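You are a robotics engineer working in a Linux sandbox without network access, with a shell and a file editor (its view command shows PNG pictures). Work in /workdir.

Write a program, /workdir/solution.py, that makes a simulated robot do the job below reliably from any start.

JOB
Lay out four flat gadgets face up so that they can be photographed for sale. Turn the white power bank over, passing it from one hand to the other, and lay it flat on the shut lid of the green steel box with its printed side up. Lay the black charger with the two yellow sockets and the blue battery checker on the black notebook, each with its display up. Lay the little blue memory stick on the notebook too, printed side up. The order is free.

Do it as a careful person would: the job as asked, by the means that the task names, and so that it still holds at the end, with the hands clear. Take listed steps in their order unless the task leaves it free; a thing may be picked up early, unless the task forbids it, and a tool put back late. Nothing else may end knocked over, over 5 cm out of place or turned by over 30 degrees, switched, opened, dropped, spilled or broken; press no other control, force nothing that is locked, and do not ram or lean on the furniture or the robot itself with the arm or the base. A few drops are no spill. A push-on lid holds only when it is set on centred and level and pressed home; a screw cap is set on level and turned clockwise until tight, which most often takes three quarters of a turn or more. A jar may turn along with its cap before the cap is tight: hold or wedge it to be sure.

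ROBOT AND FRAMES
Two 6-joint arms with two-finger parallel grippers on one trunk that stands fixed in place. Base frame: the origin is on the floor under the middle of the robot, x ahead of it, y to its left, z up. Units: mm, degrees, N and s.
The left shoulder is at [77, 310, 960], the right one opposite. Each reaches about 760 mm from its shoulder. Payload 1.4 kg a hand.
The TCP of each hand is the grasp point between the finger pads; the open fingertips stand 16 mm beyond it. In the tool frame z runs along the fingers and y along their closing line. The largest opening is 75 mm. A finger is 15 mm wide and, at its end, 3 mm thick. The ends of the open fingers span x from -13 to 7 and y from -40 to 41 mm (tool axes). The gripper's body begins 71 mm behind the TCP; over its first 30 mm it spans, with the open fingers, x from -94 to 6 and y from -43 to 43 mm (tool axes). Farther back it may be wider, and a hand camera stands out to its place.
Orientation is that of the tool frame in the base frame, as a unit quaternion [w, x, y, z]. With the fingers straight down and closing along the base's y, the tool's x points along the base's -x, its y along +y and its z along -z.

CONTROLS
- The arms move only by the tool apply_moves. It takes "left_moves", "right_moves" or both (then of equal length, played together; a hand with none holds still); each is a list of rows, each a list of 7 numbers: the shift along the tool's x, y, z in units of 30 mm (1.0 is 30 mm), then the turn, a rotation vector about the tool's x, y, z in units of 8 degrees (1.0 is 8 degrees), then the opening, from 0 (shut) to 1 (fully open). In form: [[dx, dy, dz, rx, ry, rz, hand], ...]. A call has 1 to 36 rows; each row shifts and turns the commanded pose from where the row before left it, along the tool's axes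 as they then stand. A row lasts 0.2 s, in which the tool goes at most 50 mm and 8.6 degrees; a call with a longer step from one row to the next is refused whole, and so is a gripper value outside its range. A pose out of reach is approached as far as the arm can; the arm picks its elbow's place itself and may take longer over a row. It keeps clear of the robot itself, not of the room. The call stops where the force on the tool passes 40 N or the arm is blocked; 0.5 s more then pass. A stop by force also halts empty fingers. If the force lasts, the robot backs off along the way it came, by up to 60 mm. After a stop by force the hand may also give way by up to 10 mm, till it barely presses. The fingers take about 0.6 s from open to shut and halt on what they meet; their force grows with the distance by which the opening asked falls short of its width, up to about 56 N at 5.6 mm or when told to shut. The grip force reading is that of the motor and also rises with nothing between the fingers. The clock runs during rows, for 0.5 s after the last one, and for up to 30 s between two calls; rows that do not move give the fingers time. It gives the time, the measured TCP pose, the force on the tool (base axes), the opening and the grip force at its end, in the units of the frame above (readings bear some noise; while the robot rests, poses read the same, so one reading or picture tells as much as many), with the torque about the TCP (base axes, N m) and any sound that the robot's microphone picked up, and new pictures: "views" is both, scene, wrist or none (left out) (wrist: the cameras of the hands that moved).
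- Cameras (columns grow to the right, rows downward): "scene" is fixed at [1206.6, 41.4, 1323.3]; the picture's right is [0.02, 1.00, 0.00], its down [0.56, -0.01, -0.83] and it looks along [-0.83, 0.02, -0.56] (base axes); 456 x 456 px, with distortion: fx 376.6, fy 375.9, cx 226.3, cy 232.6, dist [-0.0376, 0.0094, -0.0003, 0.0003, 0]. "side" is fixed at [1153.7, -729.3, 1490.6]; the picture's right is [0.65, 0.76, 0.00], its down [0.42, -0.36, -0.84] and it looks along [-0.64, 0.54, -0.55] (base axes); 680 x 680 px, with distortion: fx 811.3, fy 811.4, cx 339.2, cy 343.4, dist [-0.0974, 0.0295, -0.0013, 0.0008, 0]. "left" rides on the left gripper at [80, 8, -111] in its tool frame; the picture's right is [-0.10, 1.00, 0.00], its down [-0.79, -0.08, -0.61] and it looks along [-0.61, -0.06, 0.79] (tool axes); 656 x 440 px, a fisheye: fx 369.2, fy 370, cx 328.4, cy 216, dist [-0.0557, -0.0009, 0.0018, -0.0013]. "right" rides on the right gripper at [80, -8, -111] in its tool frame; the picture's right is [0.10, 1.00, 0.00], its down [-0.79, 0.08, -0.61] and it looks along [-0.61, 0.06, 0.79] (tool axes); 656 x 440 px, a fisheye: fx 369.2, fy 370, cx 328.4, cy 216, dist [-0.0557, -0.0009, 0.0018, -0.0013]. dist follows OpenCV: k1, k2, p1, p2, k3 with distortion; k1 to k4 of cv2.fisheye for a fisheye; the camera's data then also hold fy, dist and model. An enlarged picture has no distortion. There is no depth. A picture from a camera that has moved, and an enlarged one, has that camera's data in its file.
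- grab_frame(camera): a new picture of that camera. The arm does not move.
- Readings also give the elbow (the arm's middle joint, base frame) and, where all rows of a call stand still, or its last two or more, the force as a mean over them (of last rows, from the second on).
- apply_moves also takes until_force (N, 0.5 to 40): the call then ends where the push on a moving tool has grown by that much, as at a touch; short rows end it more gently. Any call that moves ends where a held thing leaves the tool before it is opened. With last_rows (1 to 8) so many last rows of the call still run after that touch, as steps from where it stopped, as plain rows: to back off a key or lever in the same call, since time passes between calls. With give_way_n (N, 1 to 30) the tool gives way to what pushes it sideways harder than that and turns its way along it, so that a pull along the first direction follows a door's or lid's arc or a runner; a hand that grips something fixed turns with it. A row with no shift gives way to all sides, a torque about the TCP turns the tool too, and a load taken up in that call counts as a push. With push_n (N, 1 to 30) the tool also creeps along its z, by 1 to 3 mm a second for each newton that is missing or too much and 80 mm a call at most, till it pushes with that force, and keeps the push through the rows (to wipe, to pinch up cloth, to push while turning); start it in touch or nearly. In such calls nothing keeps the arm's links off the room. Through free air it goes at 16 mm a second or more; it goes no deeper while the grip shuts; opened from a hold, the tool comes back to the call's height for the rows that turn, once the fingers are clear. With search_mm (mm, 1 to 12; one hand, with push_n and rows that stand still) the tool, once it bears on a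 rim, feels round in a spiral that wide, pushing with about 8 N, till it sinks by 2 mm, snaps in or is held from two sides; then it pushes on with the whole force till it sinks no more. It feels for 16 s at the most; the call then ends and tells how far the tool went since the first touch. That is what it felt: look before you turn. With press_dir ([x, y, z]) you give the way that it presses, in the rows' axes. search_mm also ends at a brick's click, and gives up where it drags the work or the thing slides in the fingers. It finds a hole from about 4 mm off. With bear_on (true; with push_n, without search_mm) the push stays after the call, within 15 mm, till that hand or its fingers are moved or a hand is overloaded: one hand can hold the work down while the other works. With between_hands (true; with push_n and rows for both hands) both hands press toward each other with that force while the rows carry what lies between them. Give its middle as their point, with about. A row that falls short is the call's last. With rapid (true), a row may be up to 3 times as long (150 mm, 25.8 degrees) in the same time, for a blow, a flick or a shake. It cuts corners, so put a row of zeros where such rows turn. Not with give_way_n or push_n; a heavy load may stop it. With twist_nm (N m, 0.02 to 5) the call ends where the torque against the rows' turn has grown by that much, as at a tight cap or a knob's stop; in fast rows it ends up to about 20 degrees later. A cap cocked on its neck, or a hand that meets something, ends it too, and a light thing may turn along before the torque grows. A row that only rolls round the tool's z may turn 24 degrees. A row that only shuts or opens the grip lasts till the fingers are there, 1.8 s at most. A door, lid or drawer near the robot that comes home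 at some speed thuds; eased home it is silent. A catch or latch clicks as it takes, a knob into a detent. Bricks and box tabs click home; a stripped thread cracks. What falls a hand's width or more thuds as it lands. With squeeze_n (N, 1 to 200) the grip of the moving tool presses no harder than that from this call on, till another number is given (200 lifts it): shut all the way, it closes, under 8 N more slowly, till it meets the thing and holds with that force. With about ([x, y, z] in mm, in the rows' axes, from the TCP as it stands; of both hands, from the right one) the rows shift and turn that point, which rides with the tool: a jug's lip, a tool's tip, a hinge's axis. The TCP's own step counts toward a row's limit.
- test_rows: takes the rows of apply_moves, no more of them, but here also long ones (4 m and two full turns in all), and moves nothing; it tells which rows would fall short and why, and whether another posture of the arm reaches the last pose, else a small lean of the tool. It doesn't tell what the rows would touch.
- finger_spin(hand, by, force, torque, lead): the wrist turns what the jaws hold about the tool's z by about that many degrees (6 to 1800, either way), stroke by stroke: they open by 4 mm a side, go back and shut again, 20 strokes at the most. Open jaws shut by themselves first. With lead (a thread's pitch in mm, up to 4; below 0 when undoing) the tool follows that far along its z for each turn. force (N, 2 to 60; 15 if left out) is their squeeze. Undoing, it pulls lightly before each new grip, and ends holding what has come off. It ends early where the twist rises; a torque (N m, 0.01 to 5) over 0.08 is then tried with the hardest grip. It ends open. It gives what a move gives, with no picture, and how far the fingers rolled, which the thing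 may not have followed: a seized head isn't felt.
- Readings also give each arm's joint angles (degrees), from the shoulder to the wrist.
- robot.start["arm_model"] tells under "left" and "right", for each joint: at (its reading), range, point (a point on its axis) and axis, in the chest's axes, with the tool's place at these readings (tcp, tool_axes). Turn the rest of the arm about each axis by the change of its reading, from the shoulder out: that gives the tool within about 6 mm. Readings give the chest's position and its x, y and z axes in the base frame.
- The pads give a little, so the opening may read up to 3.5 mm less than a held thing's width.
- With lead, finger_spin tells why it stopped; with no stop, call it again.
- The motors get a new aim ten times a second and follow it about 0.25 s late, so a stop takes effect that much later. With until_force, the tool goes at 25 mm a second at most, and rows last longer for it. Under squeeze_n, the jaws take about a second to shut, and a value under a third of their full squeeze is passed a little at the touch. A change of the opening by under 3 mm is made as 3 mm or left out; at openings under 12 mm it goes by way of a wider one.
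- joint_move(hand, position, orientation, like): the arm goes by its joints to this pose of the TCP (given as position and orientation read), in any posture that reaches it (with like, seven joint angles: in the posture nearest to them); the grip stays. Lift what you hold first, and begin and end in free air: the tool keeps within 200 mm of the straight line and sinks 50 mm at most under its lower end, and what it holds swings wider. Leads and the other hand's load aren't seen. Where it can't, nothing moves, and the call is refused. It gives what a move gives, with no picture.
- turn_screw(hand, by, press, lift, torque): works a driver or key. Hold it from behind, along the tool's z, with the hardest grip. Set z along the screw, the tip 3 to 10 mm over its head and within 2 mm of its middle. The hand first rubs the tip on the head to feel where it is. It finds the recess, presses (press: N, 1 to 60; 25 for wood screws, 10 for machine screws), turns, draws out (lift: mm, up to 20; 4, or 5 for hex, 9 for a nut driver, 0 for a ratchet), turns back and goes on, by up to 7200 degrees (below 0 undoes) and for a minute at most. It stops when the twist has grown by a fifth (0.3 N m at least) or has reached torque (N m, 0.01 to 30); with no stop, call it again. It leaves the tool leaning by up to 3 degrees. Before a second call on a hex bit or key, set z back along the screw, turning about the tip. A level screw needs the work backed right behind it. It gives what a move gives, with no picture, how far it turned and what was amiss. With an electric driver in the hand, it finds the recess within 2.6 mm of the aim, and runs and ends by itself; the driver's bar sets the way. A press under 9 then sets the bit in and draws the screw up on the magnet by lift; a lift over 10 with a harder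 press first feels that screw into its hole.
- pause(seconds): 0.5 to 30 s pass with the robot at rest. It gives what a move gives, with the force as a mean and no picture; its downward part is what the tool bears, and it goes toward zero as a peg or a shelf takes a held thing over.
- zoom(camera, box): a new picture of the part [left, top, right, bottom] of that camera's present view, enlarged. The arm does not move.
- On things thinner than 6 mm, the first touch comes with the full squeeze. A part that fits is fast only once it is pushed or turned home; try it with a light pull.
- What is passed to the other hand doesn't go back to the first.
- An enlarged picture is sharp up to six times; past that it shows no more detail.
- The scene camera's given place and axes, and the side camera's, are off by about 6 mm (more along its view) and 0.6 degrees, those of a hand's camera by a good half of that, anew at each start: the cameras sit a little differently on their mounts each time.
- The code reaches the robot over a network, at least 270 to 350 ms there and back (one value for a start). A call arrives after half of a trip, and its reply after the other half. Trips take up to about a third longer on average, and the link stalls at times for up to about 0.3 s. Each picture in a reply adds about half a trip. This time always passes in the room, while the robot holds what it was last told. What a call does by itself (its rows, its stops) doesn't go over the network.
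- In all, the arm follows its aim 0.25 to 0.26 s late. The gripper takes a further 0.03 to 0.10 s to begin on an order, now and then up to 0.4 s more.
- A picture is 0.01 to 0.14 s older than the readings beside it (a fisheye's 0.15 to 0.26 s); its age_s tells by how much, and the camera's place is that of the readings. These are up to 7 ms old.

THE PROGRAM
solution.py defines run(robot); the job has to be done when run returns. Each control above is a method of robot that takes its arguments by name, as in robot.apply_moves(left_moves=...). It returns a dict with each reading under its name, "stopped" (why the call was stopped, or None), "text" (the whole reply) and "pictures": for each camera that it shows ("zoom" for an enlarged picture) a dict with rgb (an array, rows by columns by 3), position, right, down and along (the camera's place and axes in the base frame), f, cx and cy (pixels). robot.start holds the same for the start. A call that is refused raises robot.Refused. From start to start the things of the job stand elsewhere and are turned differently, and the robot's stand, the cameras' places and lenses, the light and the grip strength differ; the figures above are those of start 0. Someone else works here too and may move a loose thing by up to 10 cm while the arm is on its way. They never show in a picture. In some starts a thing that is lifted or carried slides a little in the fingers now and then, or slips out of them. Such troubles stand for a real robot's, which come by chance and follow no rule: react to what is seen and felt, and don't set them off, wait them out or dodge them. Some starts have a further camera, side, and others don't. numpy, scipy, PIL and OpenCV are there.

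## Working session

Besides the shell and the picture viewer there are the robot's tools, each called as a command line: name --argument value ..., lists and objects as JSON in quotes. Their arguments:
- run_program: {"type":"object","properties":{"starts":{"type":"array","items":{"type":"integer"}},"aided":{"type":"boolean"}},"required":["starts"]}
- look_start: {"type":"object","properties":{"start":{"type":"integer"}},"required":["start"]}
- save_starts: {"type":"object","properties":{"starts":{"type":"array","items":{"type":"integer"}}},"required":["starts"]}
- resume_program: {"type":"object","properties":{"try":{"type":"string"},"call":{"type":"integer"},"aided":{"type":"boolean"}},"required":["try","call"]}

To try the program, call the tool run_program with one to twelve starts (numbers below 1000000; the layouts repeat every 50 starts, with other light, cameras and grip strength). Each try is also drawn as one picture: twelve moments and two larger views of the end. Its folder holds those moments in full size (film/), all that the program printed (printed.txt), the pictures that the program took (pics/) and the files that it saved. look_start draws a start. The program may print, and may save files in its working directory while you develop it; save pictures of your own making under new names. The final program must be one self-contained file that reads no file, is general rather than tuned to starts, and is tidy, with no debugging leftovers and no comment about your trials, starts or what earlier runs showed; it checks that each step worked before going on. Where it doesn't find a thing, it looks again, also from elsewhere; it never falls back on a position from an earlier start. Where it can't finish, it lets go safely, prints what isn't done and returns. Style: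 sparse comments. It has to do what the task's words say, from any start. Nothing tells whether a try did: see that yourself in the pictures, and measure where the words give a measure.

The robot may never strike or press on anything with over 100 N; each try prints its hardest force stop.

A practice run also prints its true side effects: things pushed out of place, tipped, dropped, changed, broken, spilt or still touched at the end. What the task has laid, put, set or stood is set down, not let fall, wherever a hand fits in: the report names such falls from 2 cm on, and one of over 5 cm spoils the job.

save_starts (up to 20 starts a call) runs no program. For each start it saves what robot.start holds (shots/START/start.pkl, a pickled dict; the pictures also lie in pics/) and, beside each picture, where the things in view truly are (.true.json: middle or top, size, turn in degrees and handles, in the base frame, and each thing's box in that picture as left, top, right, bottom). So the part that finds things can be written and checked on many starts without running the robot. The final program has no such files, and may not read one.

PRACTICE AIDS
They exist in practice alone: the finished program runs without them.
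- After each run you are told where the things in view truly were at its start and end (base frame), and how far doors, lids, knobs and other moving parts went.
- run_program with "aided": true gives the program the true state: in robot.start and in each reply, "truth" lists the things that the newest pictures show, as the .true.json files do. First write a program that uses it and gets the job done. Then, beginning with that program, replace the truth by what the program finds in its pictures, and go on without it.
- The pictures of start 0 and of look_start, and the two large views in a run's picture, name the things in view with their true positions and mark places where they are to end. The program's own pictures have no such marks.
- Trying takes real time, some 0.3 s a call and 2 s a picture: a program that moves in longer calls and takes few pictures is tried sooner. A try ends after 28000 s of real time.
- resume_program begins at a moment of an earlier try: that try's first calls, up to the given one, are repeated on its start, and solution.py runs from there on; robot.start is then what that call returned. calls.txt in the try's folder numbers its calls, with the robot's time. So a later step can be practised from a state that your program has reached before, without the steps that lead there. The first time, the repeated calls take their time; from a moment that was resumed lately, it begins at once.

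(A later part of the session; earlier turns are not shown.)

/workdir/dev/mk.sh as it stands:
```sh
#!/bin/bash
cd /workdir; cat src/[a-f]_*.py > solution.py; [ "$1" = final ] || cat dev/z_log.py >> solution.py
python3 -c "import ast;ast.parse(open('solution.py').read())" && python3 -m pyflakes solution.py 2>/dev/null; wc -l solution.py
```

```bash
cd /workdir && dev/mk.sh && wc -l src/*.py && cat src/e_arm.py
```

```text
1842 solution.py
  162 src/a_geom.py
  215 src/b_camera.py
  309 src/c_things.py
  330 src/d_world.py
  268 src/e_arm.py
  448 src/f_job.py
 1732 total


# ---------------------------------------------------------------- arms

FRICTION = np.array([0.18, 0.15, 0.08, 0.23, 0.29, 0.24])   # degrees, with the arm drawn in
FRICTION_GROWTH = 1.25                                      # degrees more for each metre of lever
FLEX = np.array([0, 2.0, 0, 3.5, 0, 0])                     # unread degrees for each metre of lever
STIFFNESS = np.array([1.4, 1.4, 1.4, 0.2, 0.22, 0.22])      # N m a degree
# An arm's errors: of its six joints, of the tool's turn, and of its place among the things.
ERROR_MEAN = np.r_[0, -0.95, 0.5, -0.95, np.zeros(8)]
ERROR_SPREAD = np.array([1, 0.4, 0.4, 2.2, 1.8, 1.8, 0.5, 0.6, 0.5, 12, 8, 1.5])
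OPEN = 75.0
SAG = 10.0   # degrees by which a load may have tipped in the fingers


class Setback(Exception):
    """A step that didn't work; the job looks again and goes on from what it sees."""


@dataclass
class Load:
    kind: Kind
    grasp: np.ndarray   # the tool in the thing's axes


class Link:
    """The robot, with its latest readings."""

    def __init__(self, robot):
        self.robot, self.reply = robot, robot.start

    def play(self, **moves):
        try:
            self.reply = self.robot.apply_moves(**moves)
        except self.robot.Refused as refusal:
            return str(refusal)
        return self.reply["stopped"]

    def grab(self, camera):
        return self.robot.grab_frame(camera=camera)["pictures"][camera]

    def zoom(self, boxes):
        return stitch([self.robot.zoom(camera="scene", box=box)["pictures"]["zoom"] for box in boxes])


class Arm:
    """Moves a hand to true poses: it learns the joints' errors from its camera and allows for friction and sag."""

    def __init__(self, link, hand):
        self.link, self.hand = link, hand
        self.command, self.grip = read_pose(link.reply, hand), 1.0
        self.drag, self.bias = np.zeros(6), np.zeros(6)
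        self.errors, self.spread, self.looks = ERROR_MEAN, np.diag(ERROR_SPREAD), []
        self.anchor, self.residue = np.eye(4), np.zeros(6)
        self.shots, self.mount = [], camera_mount(hand)
        self.load, self.weight = None, 0.0
        self.rest = tool_frame([225, 300 * SIDE[hand], 975], 0, 8)

    @property
    def width(self):
        return self.link.reply[self.hand + "_grip_width"]

    @property
    def joints(self):
        return joints_of(self.hand, read_pose(self.link.reply, self.hand))

    @property
    def pose(self):
        return self.true_pose(self.joints)

    def modelled(self, q, errors):
        joints, tool, offset = np.split(errors, [6, 9], -1)
        return shifted(tool_of(self.hand, q + joints + FLEX * levers(q)) @ frame(turn(tool)), offset)

    def modelled_joints(self, T):
        joints, tool, offset = np.split(self.errors, [6, 9])
        q = joints_of(self.hand, shifted(T, -offset) @ frame(turn(-tool))) - joints
        return q - FLEX * levers(q)

    def doubt(self, q):
        """How far the tool may be shifted and turned from where the model has it."""
        return np.linalg.norm(twist(self.modelled(q, self.errors), self.modelled(q, self.errors + self.spread)), axis=0)

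    def room(self, T):
        return joint_room(self.modelled_joints(T))

    def local(self, T):
        """What the last look added to the model, fading with the distance from it."""
        return self.residue * np.exp(-(distance(T, self.anchor) / 120) ** 2)[..., None]

    def true_pose(self, q):
        T = self.modelled(q, self.errors)
        return twisted(T, self.local(T))

    def joints_for(self, T):
        return self.modelled_joints(twisted(T, -self.local(T)))

    def learn(self, q, tool, registered):
        """Takes in a seen pose of the tool; its x and y count only where a known thing gave them."""
        self.looks.append((q, tool, np.array([registered / 1.5] * 2 + [1] + [5] * 3)))
        joints, tools, weights = map(np.array, zip(*self.looks))

        def misfit(errors):
            seen = twist(self.modelled(joints, errors), tools) * weights
            return np.r_[seen.ravel(), (errors - ERROR_MEAN) / ERROR_SPREAD]

        fit = least_squares(misfit, self.errors, loss="soft_l1", f_scale=2, max_nfev=20)
        self.errors, self.spread = fit.x, np.linalg.cholesky(np.linalg.inv(fit.jac.T @ fit.jac)).T
        self.anchor = self.modelled(q, self.errors)
        self.residue = twist(self.anchor, tool) * (weights[-1] > 0)

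    def snapshot(self):
        """A picture with the hand masked out, the joints that it was taken at, and its camera's likely pose."""
        picture = self.link.grab(self.hand)
        if self.load is None and self.width > OPEN - 2 and len(self.shots) < 5:
            self.shots.append((picture, self.width))
            mount, self.mount = self.mount, fit_mount(self.hand, self.shots)
            self.looks = [(q, tool @ mount @ inv(self.mount), weights) for q, tool, weights in self.looks]
        q = joints_of(self.hand, camera_of(picture) @ inv(camera_mount(self.hand)))
        held = self.load and corners_of(self.load.kind, inv(self.load.grasp), 3)
        return mask_hand(picture, self.mount, self.width, held), q, self.true_pose(q) @ self.mount

    def look(self):
        """A picture, its joints, its camera's pose, and whether the mat gave that pose its turn and height."""
        picture, q, camera = self.snapshot()
        level = level_camera(picture, camera)
        if level is None or np.any(np.abs(twist(camera, level)) > 3 * self.doubt(q) + [1, 1, 5, 1, 1, 1]):
            return picture, q, camera, False
        return picture, q, level, True

    def calibrate(self):
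        picture, q, camera, levelled = self.look()
        if levelled:
            self.learn(q, camera @ inv(self.mount), False)
        return picture, camera

    def aim_for(self, q):
        """The joints' aims that bring them to q, against their friction and the weight of the load."""
        aim = q + self.drag * (FRICTION + FRICTION_GROWTH * np.abs(levers(q)))
        if self.weight:
            heights = (tool_of(self.hand, q + np.eye(7, 6)) @ inv(self.load.grasp))[:, 2, 3]
            aim += self.weight * np.degrees(heights[:6] - heights[6]) / 1000 / STIFFNESS
        return aim

    def send(self, rows):
        for i in range(0, len(rows), 36):
            stopped = self.link.play(**{self.hand + "_moves": rows[i:i + 36]})
            if stopped:
                self.command, self.bias = read_pose(self.link.reply, self.hand), np.zeros(6)
                raise Setback(f"the {self.hand} arm was stopped: {stopped}")

    def follow(self, path, speed):
        """Plays a densely sampled path of poses, easing in and out, at up to speed mm a row."""
        steps = np.linalg.norm(twist(path[:-1], path[1:]).reshape(-1, 2, 3), axis=2)
        length = np.r_[0, np.cumsum((steps / [speed, min(6.5, speed / 3)]).max(1) + 1e-6)]
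        pace = np.minimum(1, np.arange(1, np.ceil(length[-1]) + 3) / 3)
        marks = np.r_[0, np.cumsum(np.minimum(pace, pace[::-1]))]
        q = stack(*(np.interp(marks / marks[-1] * length[-1], length, joint) for joint in self.joints_for(path).T))
        aims, offset = [], joints_of(self.hand, self.command) - self.aim_for(q[0])
        for before, now, share in zip(q, q[1:], np.linspace(1, 0, len(q))[1:]):
            self.drag = np.clip(self.drag + (now - before) / 0.15, -1, 1)
            aims.append(self.aim_for(now) + share * offset)
        poses = np.concatenate([self.command[None], tool_of(self.hand, np.array(aims))])
        self.command = poses[-1]
        self.send(rows_between(poses, self.grip))

    def line(self, T, speed=12, start=None):
        start = self.pose if start is None else twisted(start, self.bias)
        self.follow(between(start, twisted(T, self.bias), np.linspace(0, 1, 12)), speed)

    def error(self, T):
        """What is missing to T, in its axes."""
        return (twist(self.pose, T).reshape(2, 3) @ T[:3, :3]).ravel()

    def trim(self, T, tolerance, tries=4):
        """Small steps until the tool is at T, or something holds it up."""
        limit = np.array([4, 4, 4, 1, 1, 1])
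        for _ in range(tries):
            if np.all(np.abs(self.error(T)) < tolerance):
                break
            missing = twist(self.pose, T)
            self.bias = np.clip(self.bias + np.clip(0.6 * missing, -limit, limit), -3 * limit, 3 * limit)
            self.line(T)
            if self.load and self.pose[2, 3] - T[2, 3] > max(7, -missing[2] - 2):
                break

    def go(self, T, tolerance, speed=12, tries=4):
        self.line(T, speed)
        self.trim(T, tolerance, tries)

    def set_width(self, width):
        self.grip = float(np.clip(width / OPEN, 0, 1))
        self.send([[0, 0, 0, 0, 0, 0, self.grip]] * 3)

    def take(self, kind, grasp):
        self.load, self.weight = Load(kind, grasp), kind.weight

    def release(self, width):
        self.load, self.weight = None, 0.0
        self.set_width(width)

    def holds(self, kind):
        return kind.size[1] - 5 < self.width < np.ptp(bounds_of(kind), axis=0)[1] + 3.5

    def check_load(self):
        if not self.holds(self.load.kind):
            raise Setback(f"the {self.load.kind.name} slipped out")

    def watch_load(self, picture):
        """Corrects the grasp from a picture of the load; gives how far that has slid."""
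        load, old = self.load, self.load.grasp
        load.grasp = fit_grasp(mask_hand(picture, self.mount, self.width), self.mount, load.kind, old)
        return distance(old, load.grasp)

    def raised(self, T, height):
        """T lifted toward a height, as far as the arm reaches."""
        poses = shifted(T, np.linspace(0, max(0, height - T[2, 3]), 20)[:, None] * UP)
        room = self.room(poses)
        return poses[np.cumprod(room >= min(1, room[0])).sum() - 1]

    def travel(self, world, T, width=None):
        """Goes to T over whatever lies between, no higher than needed."""
        balls, skip = hand_balls(OPEN), ()
        if self.load:
            sagging = [body_balls(self.load.kind, about_tool @ inv(self.load.grasp))
                       for about_tool in frame(about(1, np.array([-SAG, SAG])))]
            balls, skip = np.concatenate([balls, *sagging]), (self.load.kind,)
        start, s, best = self.pose, np.linspace(0, 1, 30)[:, None], None
        for height, straight in itertools.product(np.arange(740, 1041, 12), (True, False)):
            a, b = self.raised(start, height), self.raised(T, height)
            across = self.true_pose(self.joints_for(a) * (1 - s) + self.joints_for(b) * s)
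            if straight:
                across[:, :3, 3] = a[:3, 3] * (1 - s) + b[:3, 3] * s
            path = np.concatenate([between(start, a, s[::6, 0]), across, between(b, T, s[::6, 0]), T[None]])
            q = self.joints_for(path)
            room = joint_room(q)
            if room.min() < min(1, room[0], room[-1]) - 1 or np.abs(np.diff(q, axis=0)).max() > 25:
                continue
            gaps = np.minimum(*world.clearances(across, balls, skip))
            spare = (gaps - np.minimum(18, np.minimum(gaps[0] + 150 * s[:, 0], gaps[-1] + 150 * s[::-1, 0]))).min()
            spare = min(spare, gaps.min() - 8)
            if best is None or spare > best[0] + 1:
                best = spare, path
            if spare > -0.5:
                break
        if best is None or best[0] < -12:
            raise Setback(f"the {self.hand} hand has no clear way")
        self.bias, self.grip = np.zeros(6), self.grip if width is None else width / OPEN
        self.follow(best[1], 22 if self.load else 36)

    def descend(self, T, up=UP):
        """Lowers the open hand to T; tells whether it got there."""
        self.line(T, 5)
        short = twist(T, self.pose)[:3] @ up
        if short > 1.2:
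            self.line(shifted(T, -min(short, 6) * up), 4, T)
        return twist(T, self.pose)[:3] @ up < 4

    def touch_down(self, T, lag):
        """Lowers the tool to T and on until it is held up by so many millimetres; gives the aim that it is left at."""
        aim, start, self.weight = shifted(T, -lag * UP), None, 0.0
        for _ in range(9):
            self.line(aim, 4, start)
            held = self.pose[2, 3] - aim[2, 3]
            if 0.7 * lag < held < lag + 7:
                return aim
            start, aim = aim, shifted(aim, (held - lag if held > lag else -np.clip(lag - held, 3, 8)) * UP)
        raise Setback("nothing was felt under the hand")
```

```bash
cd /workdir && cat src/f_job.py
```

```text
# ---------------------------------------------------------------- the job

GOALS = {CHARGER: NOTEBOOK, CHECKER: NOTEBOOK, STICK: NOTEBOOK, BANK: BOX}
KINDS = (BOX, NOTEBOOK, BANK, CHECKER, CHARGER, STICK)
SEARCH_SPOTS = grid((440, 300, 580), (-150, -350, 50, 250))
MOST_TRIES, MOST_STEPS = 9, 36
# How far from the power bank's middle two hands hold it: from opposite faces, or both from the same one.
MIDDLE_GRIP, END_GRIP = 20.5, 47


class Job:
    def __init__(self, robot):
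        self.link, self.world = Link(robot), World()
        self.left, self.right = self.arms = [Arm(self.link, hand) for hand in SIDE]
        self.scene, self.scene_camera = robot.start["pictures"]["scene"], None
        self.boxes = zoom_boxes(self.scene)
        self.face_up = {kind: kind is not BANK for kind in GOALS}
        self.fallen, self.passed = set(), False
        self.subject, self.aim, self.tries = None, None, Counter()

    # ---- looking

    def park(self):
        for arm in sorted(self.arms, key=lambda arm: arm.pose[2, 3]):
            if distance(arm.pose, arm.rest) > 30:
                arm.travel(self.world, arm.rest, None if arm.load else OPEN)

    def register(self, arm):
        """Ties a parked arm to the scene by the gadget that its camera sees best."""
        picture, q, camera, levelled = arm.look()
        if levelled:
            view, shifts = View(picture, camera, WORK_LOW, WORK_HIGH, 1.0), [(0, np.zeros(3))]
            for kind in set(GADGETS) & set(self.world.poses):
                known = self.world.poses[kind]
                T, fit = settle(view, self.unhidden(view, kind), kind, known, 45, 0)
                shifts.append((fit - LEAST_FIT[kind], twist(T, known)[:3]))
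            margin, shift = max(shifts, key=lambda item: item[0])
            arm.learn(q, shifted(camera, shift) @ inv(arm.mount), margin > 0)

    def scene_view(self):
        picture = self.link.zoom(self.boxes)
        if self.scene_camera is None:
            self.scene_camera = level_camera(picture, camera_of(self.scene))
        return View(picture, self.scene_pose(), WORK_LOW - [60, 0], WORK_HIGH, 1.0)

    def scene_pose(self):
        return camera_of(self.scene) if self.scene_camera is None else self.scene_camera

    def scene_detail(self, T, radius, cell):
        """The scene camera's enlarged view of what lies round a pose."""
        spot, limit = place(inv(self.scene_pose()), T[None, :3, 3]), np.array(self.scene["rgb"].shape[1::-1])
        size = int(min(2 * radius * self.scene["f"] / spot[0, 2], *limit))
        corner = np.clip(project(self.scene, spot)[0][0] - size / 2, 0, limit - size).astype(int)
        picture = self.link.zoom([[*corner.tolist(), *(corner + size).tolist()]])
        return View(picture, self.scene_pose(), T[:2, 3] - 1.4 * radius, T[:2, 3] + 1.4 * radius, cell, T[2, 3])

    def unhidden(self, view, kind, under=(), hidden=()):
        """The part of a view where no other thing can stand in front of this one."""
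        return view.seen * (1 - view.shadow([*hidden, *self.world.silhouettes(1.5, (kind, NOTEBOOK, *under))]))

    def confirm(self, view, kind):
        """A thing's pose if it is still about where it was, else None."""
        T = self.world.poses[kind]
        T, fit = settle(view, self.unhidden(view, kind, self.world.under(kind, T)), kind, T, 9, 9)
        return T if fit > LEAST_FIT[kind] + (-0.1 if kind in SUPPORTS else 0.1) and kind not in self.fallen else None

    def find(self, view, kind, hint):
        """Looks for a thing all over the view, on whatever it may lie."""
        world, found = self.world, []
        for under in [[]] + [[s] for s in SUPPORTS if s in world.poses and kind not in SUPPORTS]:
            seen = self.unhidden(view, kind, under)
            for T, fit in candidates(view, seen, kind, world.top_of(*under) if under else TABLE):
                if kind is STICK and not under:
                    rim, out = outline(kind, T, view.eye, 4)
                    fit *= min(1.0, 0.45 + float(mean_at(view, seen, view.tones["mat"], rim + 9 * out, 0.6)))
                if hint is not None:
                    fit += 0.14 if distance(T, hint) < 15 else 0.07 * (distance(T, hint) < 130)
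                if world.under(kind, T) == under and fit > LEAST_FIT[kind]:
                    found.append((fit + 0.1 * len(under), T))
        if found:
            T = max(found, key=lambda item: item[0])[1]
            world.poses[kind] = T @ flat(0, 0, 0, 180) if kind is BOX and T[0, 0] < 0 else T

    def survey(self):
        """Finds everything anew, with the hands out of the way; what the scene camera misses, they look for."""
        self.park()
        view, world = self.scene_view(), self.world
        hints, confirmed = world.poses, {kind: self.confirm(view, kind) for kind in world.poses}
        world.poses = {kind: T for kind, T in confirmed.items() if T is not None}
        for kind in KINDS:
            if kind not in world.poses:
                self.find(view, kind, hints.get(kind))
        world.map_clutter(view)
        for arm in self.arms:
            if len(arm.shots) < 3 and not arm.load:
                self.register(arm)
        missing = [kind for kind in KINDS if kind not in world.poses and self.tries[kind] < MOST_TRIES]
        if missing:
            self.search(missing, hints)
            world.map_clutter(view)
        for kind in PRINTS:
            if kind in world.poses:
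                self.check_face(kind, world.poses[kind])

    def check_face(self, kind, T):
        """Tells from its print which side of a thing is up; it takes more to overrule what is known."""
        view = self.scene_detail(T, 95, 0.4)
        strength, in_view = print_strength(view, self.unhidden(view, kind, self.world.under(kind, T)), kind, T)
        doubt = 1 if kind in self.fallen else 0.4 if self.face_up[kind] else 2
        printed = strength > doubt * LEAST_PRINT[kind]
        if printed or in_view:
            self.face_up[kind] = printed

    def search(self, missing, hints):
        world = self.world
        for spot in [*(hints[kind][:2, 3] for kind in missing if kind in hints), *SEARCH_SPOTS]:
            plan = plan_look(world, self.arms, spot)
            if plan and not set(missing) <= set(world.poses):
                arm, tool = plan
                other = self.right if arm is self.left else self.left
                if distance(other.pose, other.rest) > 30:
                    self.park()
                arm.travel(world, tool, OPEN)
                view = View(*arm.calibrate(), spot - 180, spot + 180, 1.0)
                for kind in missing:
                    if kind not in world.poses:
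                        self.find(view, kind, hints.get(kind))
        self.park()
        self.tries.update(3 * [kind for kind in missing if kind not in world.poses])

    def sight(self, arm, kind, close):
        """Measures a thing with a hand's camera; gives how far it lies from where it was thought."""
        world, expected = self.world, self.world.poses[kind]
        picture, q, camera, levelled = arm.look()
        view = View(picture, camera, expected[:2, 3] - 170, expected[:2, 3] + 170, 0.5)
        slack = 11 + 1.5 * np.linalg.norm(arm.doubt(q)[:2])
        reach = slack if close else slack + 15
        seen = self.unhidden(view, kind, SUPPORTS)
        T, fit = settle(view, seen, kind, expected, reach, 7)
        if fit < 0.88 and any(better > max(fit + 0.12, LEAST_FIT[kind]) and distance(elsewhere, T) > 8 for elsewhere, better
                              in candidates(view, seen, kind, expected[2, 3] - kind.size[2] / 2, 2)):
            raise Setback(f"the {kind.name} was moved")
        # The hand's shadow blurs how far off a plain thing is; a face that glares leaves only the near end to go by.
        sideways = close and kind in PRINTS
        if kind not in PRINTS and fit < LEAST_FIT[kind]:
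            end, score = best_of(around(expected, reach, 0.75, 0, 1), lambda P: end_match(view, kind, P, kind.tone))
            if score > max(fit, 0.6):
                T, fit, sideways = end, score, True
        near = distance(T, expected) < slack + 6 * sideways
        if fit < LEAST_FIT[kind] * (0.62 if near else 0.9):
            raise Setback(f"the {kind.name} isn't where it was")
        local = inv(expected) @ T
        swing = (yaw_of(local) + 90) % 180 - 90
        T = expected @ flat(0 if sideways and near else local[0, 3], local[1, 3], 0, swing)
        if levelled:
            unmoved = near and abs(swing) < 3.5
            arm.learn(q, shifted(camera, twist(T, expected)[:3] * unmoved) @ inv(arm.mount), unmoved)
            T = arm.true_pose(q) @ arm.mount @ inv(camera) @ T
        world.poses[kind] = flat(*T[:2, 3], expected[2, 3], yaw_of(T))
        return distance(T, expected)

    def follow_support(self, arm, support):
        """Checks from the scene camera that what the load is to lie on hasn't been moved; gives its motion."""
        world, old, kind = self.world, self.world.poses[support], arm.load.kind
        hidden = [*hand_hulls(arm.pose, arm.width), corners_of(kind, arm.pose @ inv(arm.load.grasp), 8)]
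        view = self.scene_detail(old, 190, 0.8)
        T, fit = settle(view, self.unhidden(view, support, (kind,), hidden), support, old, 8, 4)
        if fit < 0.55 or distance(T, old) > 6:
            view = self.scene_view()
            T, fit = settle(view, self.unhidden(view, support, (kind,), hidden), support, old, 110, 30)
        if fit < 0.6 or distance(T, old) < 10:
            return np.eye(4)
        motion = T @ flat(0, 0, 0, 0 if (inv(old) @ T)[0, 0] > 0 else 180) @ inv(old)
        for other in [k for k in world.poses if world.lies_on(k, support, -20)] + [support]:
            world.poses[other] = motion @ world.poses[other]
        return motion

    def sight_held(self, arm, kind, T, doubt):
        """The pose of a thing in the other hand, near T, from this hand's camera above it, and how sure that is."""
        picture, _, camera = arm.snapshot()
        view, local = View(picture, inv(T) @ camera, (-125, -75), (125, 75), 0.5, kind.size[2] / 2), np.eye(4)
        if doubt > 4:
            x, y, z, yaw = grid(spread(33, 3), spread(16, 2), spread(10, 5), spread(4, 4)).T
            local, _ = best_of(flat(x, y, z, yaw), lambda P: rim_match(view, kind, P) - distance(P, local) / 1000)
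        local, support = snap(view, view.seen, kind, local, "any", [doubt] * 3 + [doubt / 2] * 3, (4, 3, 2, 1.5))
        return T @ local, support

    # ---- handling

    def approach(self, arm, kind, grasp, width, tolerance):
        """Brings the fingertips to just above a thing, by sight; gives the pose that they are to go down to."""
        world, tolerance = self.world, np.array(tolerance)
        self.aim = world.poses[kind] @ grasp
        arm.travel(world, over(self.aim), width)
        if self.sight(arm, kind, False) > 15 and not np.isfinite(
                world.visit_cost(arm, (world.poses[kind] @ grasp)[None], width, (kind, *world.under(kind, self.aim)))[0]):
            raise Setback(f"the {kind.name} was moved")
        rise = (max(0, kind.size[2] / 2 - grasp[2, 3] + 16) + 7) * UP
        for _ in range(4):
            arm.go(shifted(world.poses[kind] @ grasp, rise), tolerance)
            self.sight(arm, kind, True)
            miss = np.abs(arm.error(shifted(world.poses[kind] @ grasp, rise)) / tolerance).max()
            if miss < 1.3:
                break
        if miss > 3:
            raise Setback(f"the {arm.hand} hand doesn't settle over the {kind.name}")
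        return world.poses[kind] @ grasp

    def pick(self, arm, kind, grasp):
        width = GRIPS[kind][0]
        tolerance = (3, min(2.5, (width - kind.size[1]) / 7), 3, 1.2, 1.2, 1.2)
        for _ in range(2):
            target = self.approach(arm, kind, grasp, width, tolerance)
            if arm.descend(target):
                break
            arm.line(shifted(target, 35 * UP))
        else:
            raise Setback(f"the fingers don't get round the {kind.name}")
        arm.set_width(0)
        if not arm.holds(kind):
            arm.set_width(width)
            raise Setback(f"the grip on the {kind.name} missed")
        arm.take(kind, frame(grasp[:3, :3], (inv(self.world.poses[kind]) @ arm.pose)[:3, 3] * [1, 0, 1]))
        arm.line(shifted(arm.pose, 22 * UP), 6)
        arm.check_load()
        if arm.watch_load(arm.snapshot()[0]) > 7 and self.tries[kind] < MOST_TRIES / 2:
            self.let_go(arm, arm.touch_down(frame(target[:3, :3], (self.world.poses[kind] @ arm.load.grasp)[:3, 3]), 5))
            raise Setback(f"the {kind.name} slid in the fingers")

    def let_go(self, arm, aim):
        arm.release(release_width(arm.load.kind))
        arm.line(shifted(aim, 45 * UP), 9, aim)

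    def lay(self, arm, target, support, insist=False):
        """Carries the load to the target pose, sets it down and draws the open hand away."""
        world, load, kind = self.world, arm.load, arm.load.kind
        tallest = max([k.size[2] for k in GOALS if k is not kind and support and world.lies_on(k, support, -20)] + [18])
        hover, self.aim = (tallest + 10) * UP, target @ load.grasp
        for _ in range(3):
            arm.travel(world, shifted(self.aim, hover))
            arm.check_load()
            arm.watch_load(arm.calibrate()[0])
            if support:
                target = self.follow_support(arm, support) @ target
            if np.allclose(self.aim, target @ load.grasp):
                break
            self.aim = target @ load.grasp
            if not np.isfinite(reach_cost(arm, self.aim)):
                raise Setback(f"the place for the {kind.name} is out of reach")
        arm.trim(shifted(self.aim, hover), (6, 4, 6, 2, 2, 2), 1)
        arm.go(shifted(self.aim, 10 * UP), (3, 2, 3, 1.2, 1.2, 1.2), 8, 3)
        arm.check_load()
        aim = arm.touch_down(self.aim, 5)
        held_up = arm.pose[2, 3] - self.aim[2, 3]
        if held_up > 8 and not insist:
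            arm.take(kind, shifted(load.grasp, held_up * UP))
            arm.line(shifted(aim, hover), 9, aim)
            raise Setback(f"the {kind.name} doesn't come down flat")
        world.poses[kind] = target
        self.fallen.discard(kind)
        self.let_go(arm, aim)

    def set_aside(self, arm, insist=False):
        kind, grasp = arm.load.kind, arm.load.grasp
        spots, _ = free_spots(self.world, arm, kind, grasp, arm.pose, tool_frame([430, -60, TABLE], 0, 0))
        if len(spots) == 0:
            raise Setback(f"there is no room for the {kind.name}")
        self.lay(arm, spots[0], None, insist)

    def slide(self, kind, arm, press, shift):
        """Draws a thing along the table with two fingertips on its top."""
        world = self.world
        target = self.approach(arm, kind, inv(world.poses[kind]) @ press, press_width(kind), (3, 3, 3, 1.5, 1.5, 1.5))
        aim = arm.touch_down(target, 24 if kind is BANK else 16)
        start, step = arm.pose, shift
        for _ in range(4):
            arm.line(shifted(aim, step), 6, aim)
            aim, step = shifted(aim, step), (start[:3, 3] + shift - arm.pose[:3, 3]) * [1, 1, 0]
            if np.linalg.norm(step) < 6 or np.linalg.norm(aim[:2, 3] - arm.pose[:2, 3]) > 45:
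                break
        moved = twist(start, arm.pose)[:3] * [1, 1, 0]
        world.poses[kind] = shifted(world.poses[kind], moved)
        rest = frame(target[:3, :3], arm.pose[:3, 3])
        arm.line(rest, 6, aim)
        arm.line(shifted(rest, 35 * UP), 9, rest)
        if np.linalg.norm(moved) < 8:
            raise Setback(f"the {kind.name} doesn't slide")

    def pass_over(self, kind):
        """The right hand holds the thing out, and the left takes it from its printed side."""
        right, left, world = self.right, self.left, self.world
        giving = flat(0, 0, 0, 0 if right.load.grasp[0, 0] < 0 else 180) @ right.load.grasp
        if self.face_up[kind]:
            taking = grasp_on(kind, -1.5 * MIDDLE_GRIP, 36, 180)
        else:
            giving, taking = TURNED @ giving, grasp_on(kind, MIDDLE_GRIP, 25)
        meeting = plan_pass(world, kind, right, giving, left, taking)
        if meeting is None:
            raise Setback(f"there is no room to pass the {kind.name}")
        right.travel(world, meeting @ giving)
        right.trim(meeting @ giving, (5, 5, 5, 2, 2, 2), 2)
        right.check_load()
        T = right.pose @ inv(giving)
        left.travel(world, T @ taking @ frame(p=(25, 0, -95)), OPEN)
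        T, _ = self.sight_held(left, kind, T, 6)
        near, tolerance = shifted(taking, (kind.size[2] + 8) * UP), np.array([3, 1, 2.5, 1.2, 1.2, 1.2])
        left.go(T @ shifted(near, 22 * UP), 2 * tolerance, tries=1)
        T, _ = self.sight_held(left, kind, T, 3)
        for _ in range(4):
            left.go(T @ near, tolerance, 8)
            T, support = self.sight_held(left, kind, T, 2)
            if np.all(np.abs(left.error(T @ near)) < 1.3 * tolerance):
                break
        right.check_load()
        if support < 0.3:
            raise Setback(f"the left hand doesn't see the {kind.name}")
        if not left.descend(T @ taking, T[:3, 2]):
            raise Setback(f"the left hand's fingers don't get round the {kind.name}")
        left.set_width(0)
        if not left.holds(kind):
            raise Setback(f"the left hand's grip on the {kind.name} missed")
        left.take(kind, frame(taking[:3, :3], (inv(T) @ left.pose)[:3, 3] * [1, 0, 1]))
        left.line(left.pose)
        right.release(OPEN)
        self.face_up[kind] = self.passed = True
        right.line(shifted(right.pose, -35 * np.sign(giving[2, 2]) * T[:3, 2] - 40 * right.pose[:3, 2]), 9)
        left.check_load()
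        right.travel(world, right.rest)

    def recover(self):
        """Frees the hands: an empty one draws back, a full one sets its load down on the table."""
        for arm in sorted(self.arms, key=lambda arm: arm.load is not None):
            for attempt in range(3):
                try:
                    if arm.load and not arm.holds(arm.load.kind):
                        self.fallen.add(arm.load.kind)
                        arm.release(OPEN)
                    if arm.load and attempt < 2:
                        self.set_aside(arm, attempt > 0)
                    elif arm.load:
                        self.fallen.add(arm.load.kind)
                        arm.touch_down(shifted(arm.pose, (TABLE + 25 - arm.pose[2, 3]) * UP), 8)
                        arm.release(OPEN)
                    if distance(arm.pose, arm.rest) > 30:
                        arm.set_width(min(OPEN, arm.width + 12))
                        arm.line(shifted(arm.pose, 15 * UP - 30 * arm.pose[:3, 2]))
                        arm.travel(self.world, arm.rest, OPEN)
                    break
                except Setback as setback:
                    self.note(setback)

    def note(self, setback):
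        print("Setback:", setback)
        if self.aim is not None:
            self.world.shunned.append(self.aim)
        self.aim = None

    # ---- steps

    def gadget_step(self, remaining):
        world, arms = self.world, self.arms
        plan = plan_gadget(world, arms, remaining)
        for kind in GADGETS:
            if (plan is None or plan.cost >= NO_ROOM) and kind in world.poses and kind not in remaining:
                other = plan_gadget(world, arms, [*remaining, kind])
                plan = other if other and other.cost < NO_ROOM else plan
        if plan:
            self.subject = plan.kind
            self.pick(plan.arm, plan.kind, plan.grasp)
            return self.lay(plan.arm, plan.target, plan.support)
        self.subject = kind = min(remaining, key=self.tries.__getitem__)
        grasps, own = grasps_of(kind)

        def pick_cost(poses):
            return np.min([world.pick_cost(arm, kind, poses[:, None], grasps) + own for arm in arms], (0, 2))

        slide = pick_cost(world.poses[kind][None])[0] > 10 and plan_slide(world, arms, kind, pick_cost)
        if not slide:
            raise Setback(f"there is no way to take the {kind.name} to the notebook")
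        self.slide(kind, *slide)

    def bank_step(self):
        world, self.subject = self.world, BANK
        turned = self.passed and self.face_up[BANK]
        arm = self.left if turned else self.right
        if turned:
            along, tilts = spread(MIDDLE_GRIP, MIDDLE_GRIP), (10, 20, 27, 34)
        elif self.face_up[BANK]:
            along, tilts = (-END_GRIP,), (40, 45)
        else:
            along, tilts = (-MIDDLE_GRIP,), (10, 20, 27, 34)
        along, tilt, azimuth = grid(along, tilts, (0, 180)).T
        grasps, own = grasp_on(BANK, along, tilt, azimuth), ((tilt - np.mean(tilts)) / 15) ** 2
        cost = world.pick_cost(arm, BANK, world.poses[BANK], grasps) + own
        if cost.min() > 3 and not world.under(BANK, world.poses[BANK]):
            slide = plan_slide(world, self.arms if turned else [arm], BANK,
                               lambda poses: 3 * (world.pick_cost(arm, BANK, poses[:, None], grasps) + own).min(1))
            if slide:
                return self.slide(BANK, *slide)
        if not np.isfinite(cost.min()):
            raise Setback(f"the {arm.hand} hand can't get at the power bank")
        self.pick(arm, BANK, grasps[cost.argmin()])
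        if not turned:
            self.pass_over(BANK)
        yaw = 0 if self.left.load.grasp[0, 0] < 0 else 180
        self.lay(self.left, world.poses[BOX] @ flat(0, 5, (BOX.size[2] + BANK.size[2]) / 2 + 1, yaw), BOX)

    def flaw(self, kind):
        """What is still amiss with a thing's place, or None."""
        for needed in (kind, GOALS[kind]):
            if needed not in self.world.poses:
                return f"the {needed.name} wasn't found"
        if not self.world.lies_on(kind, GOALS[kind], -4):
            return f"the {kind.name} doesn't lie on the {GOALS[kind].name}"
        if kind is BANK and not (self.passed and self.face_up[kind]):
            return "the power bank isn't turned over from hand to hand"
        return f"the {kind.name} fell and wasn't set down again" if kind in self.fallen else None

    def step(self):
        """Looks, and does the next thing; tells whether there is anything left to try."""
        self.subject = self.aim = None
        self.survey()
        todo = [kind for kind in GOALS if self.flaw(kind) and self.tries[kind] < MOST_TRIES]
        ready = [kind for kind in todo if kind in self.world.poses and GOALS[kind] in self.world.poses]
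        if any(kind in GADGETS for kind in ready):
            self.gadget_step([kind for kind in ready if kind in GADGETS])
        elif ready:
            self.bank_step()
        return any(self.tries[GOALS[kind]] < MOST_TRIES for kind in todo)

    def run(self):
        for _ in range(MOST_STEPS):
            try:
                if not self.step():
                    break
            except Setback as setback:
                self.note(setback)
                self.recover()
            self.tries[self.subject] += 1
        self.recover()
        flaws = [*filter(None, map(self.flaw, GOALS)), *(f"the {k.name} lies face down" for k in GOALS if not self.face_up[k])]
        print("Not done: " + "; ".join(dict.fromkeys(flaws)) if flaws else "Done: all four things lie in their places.")


def run(robot):
    Job(robot).run()
```

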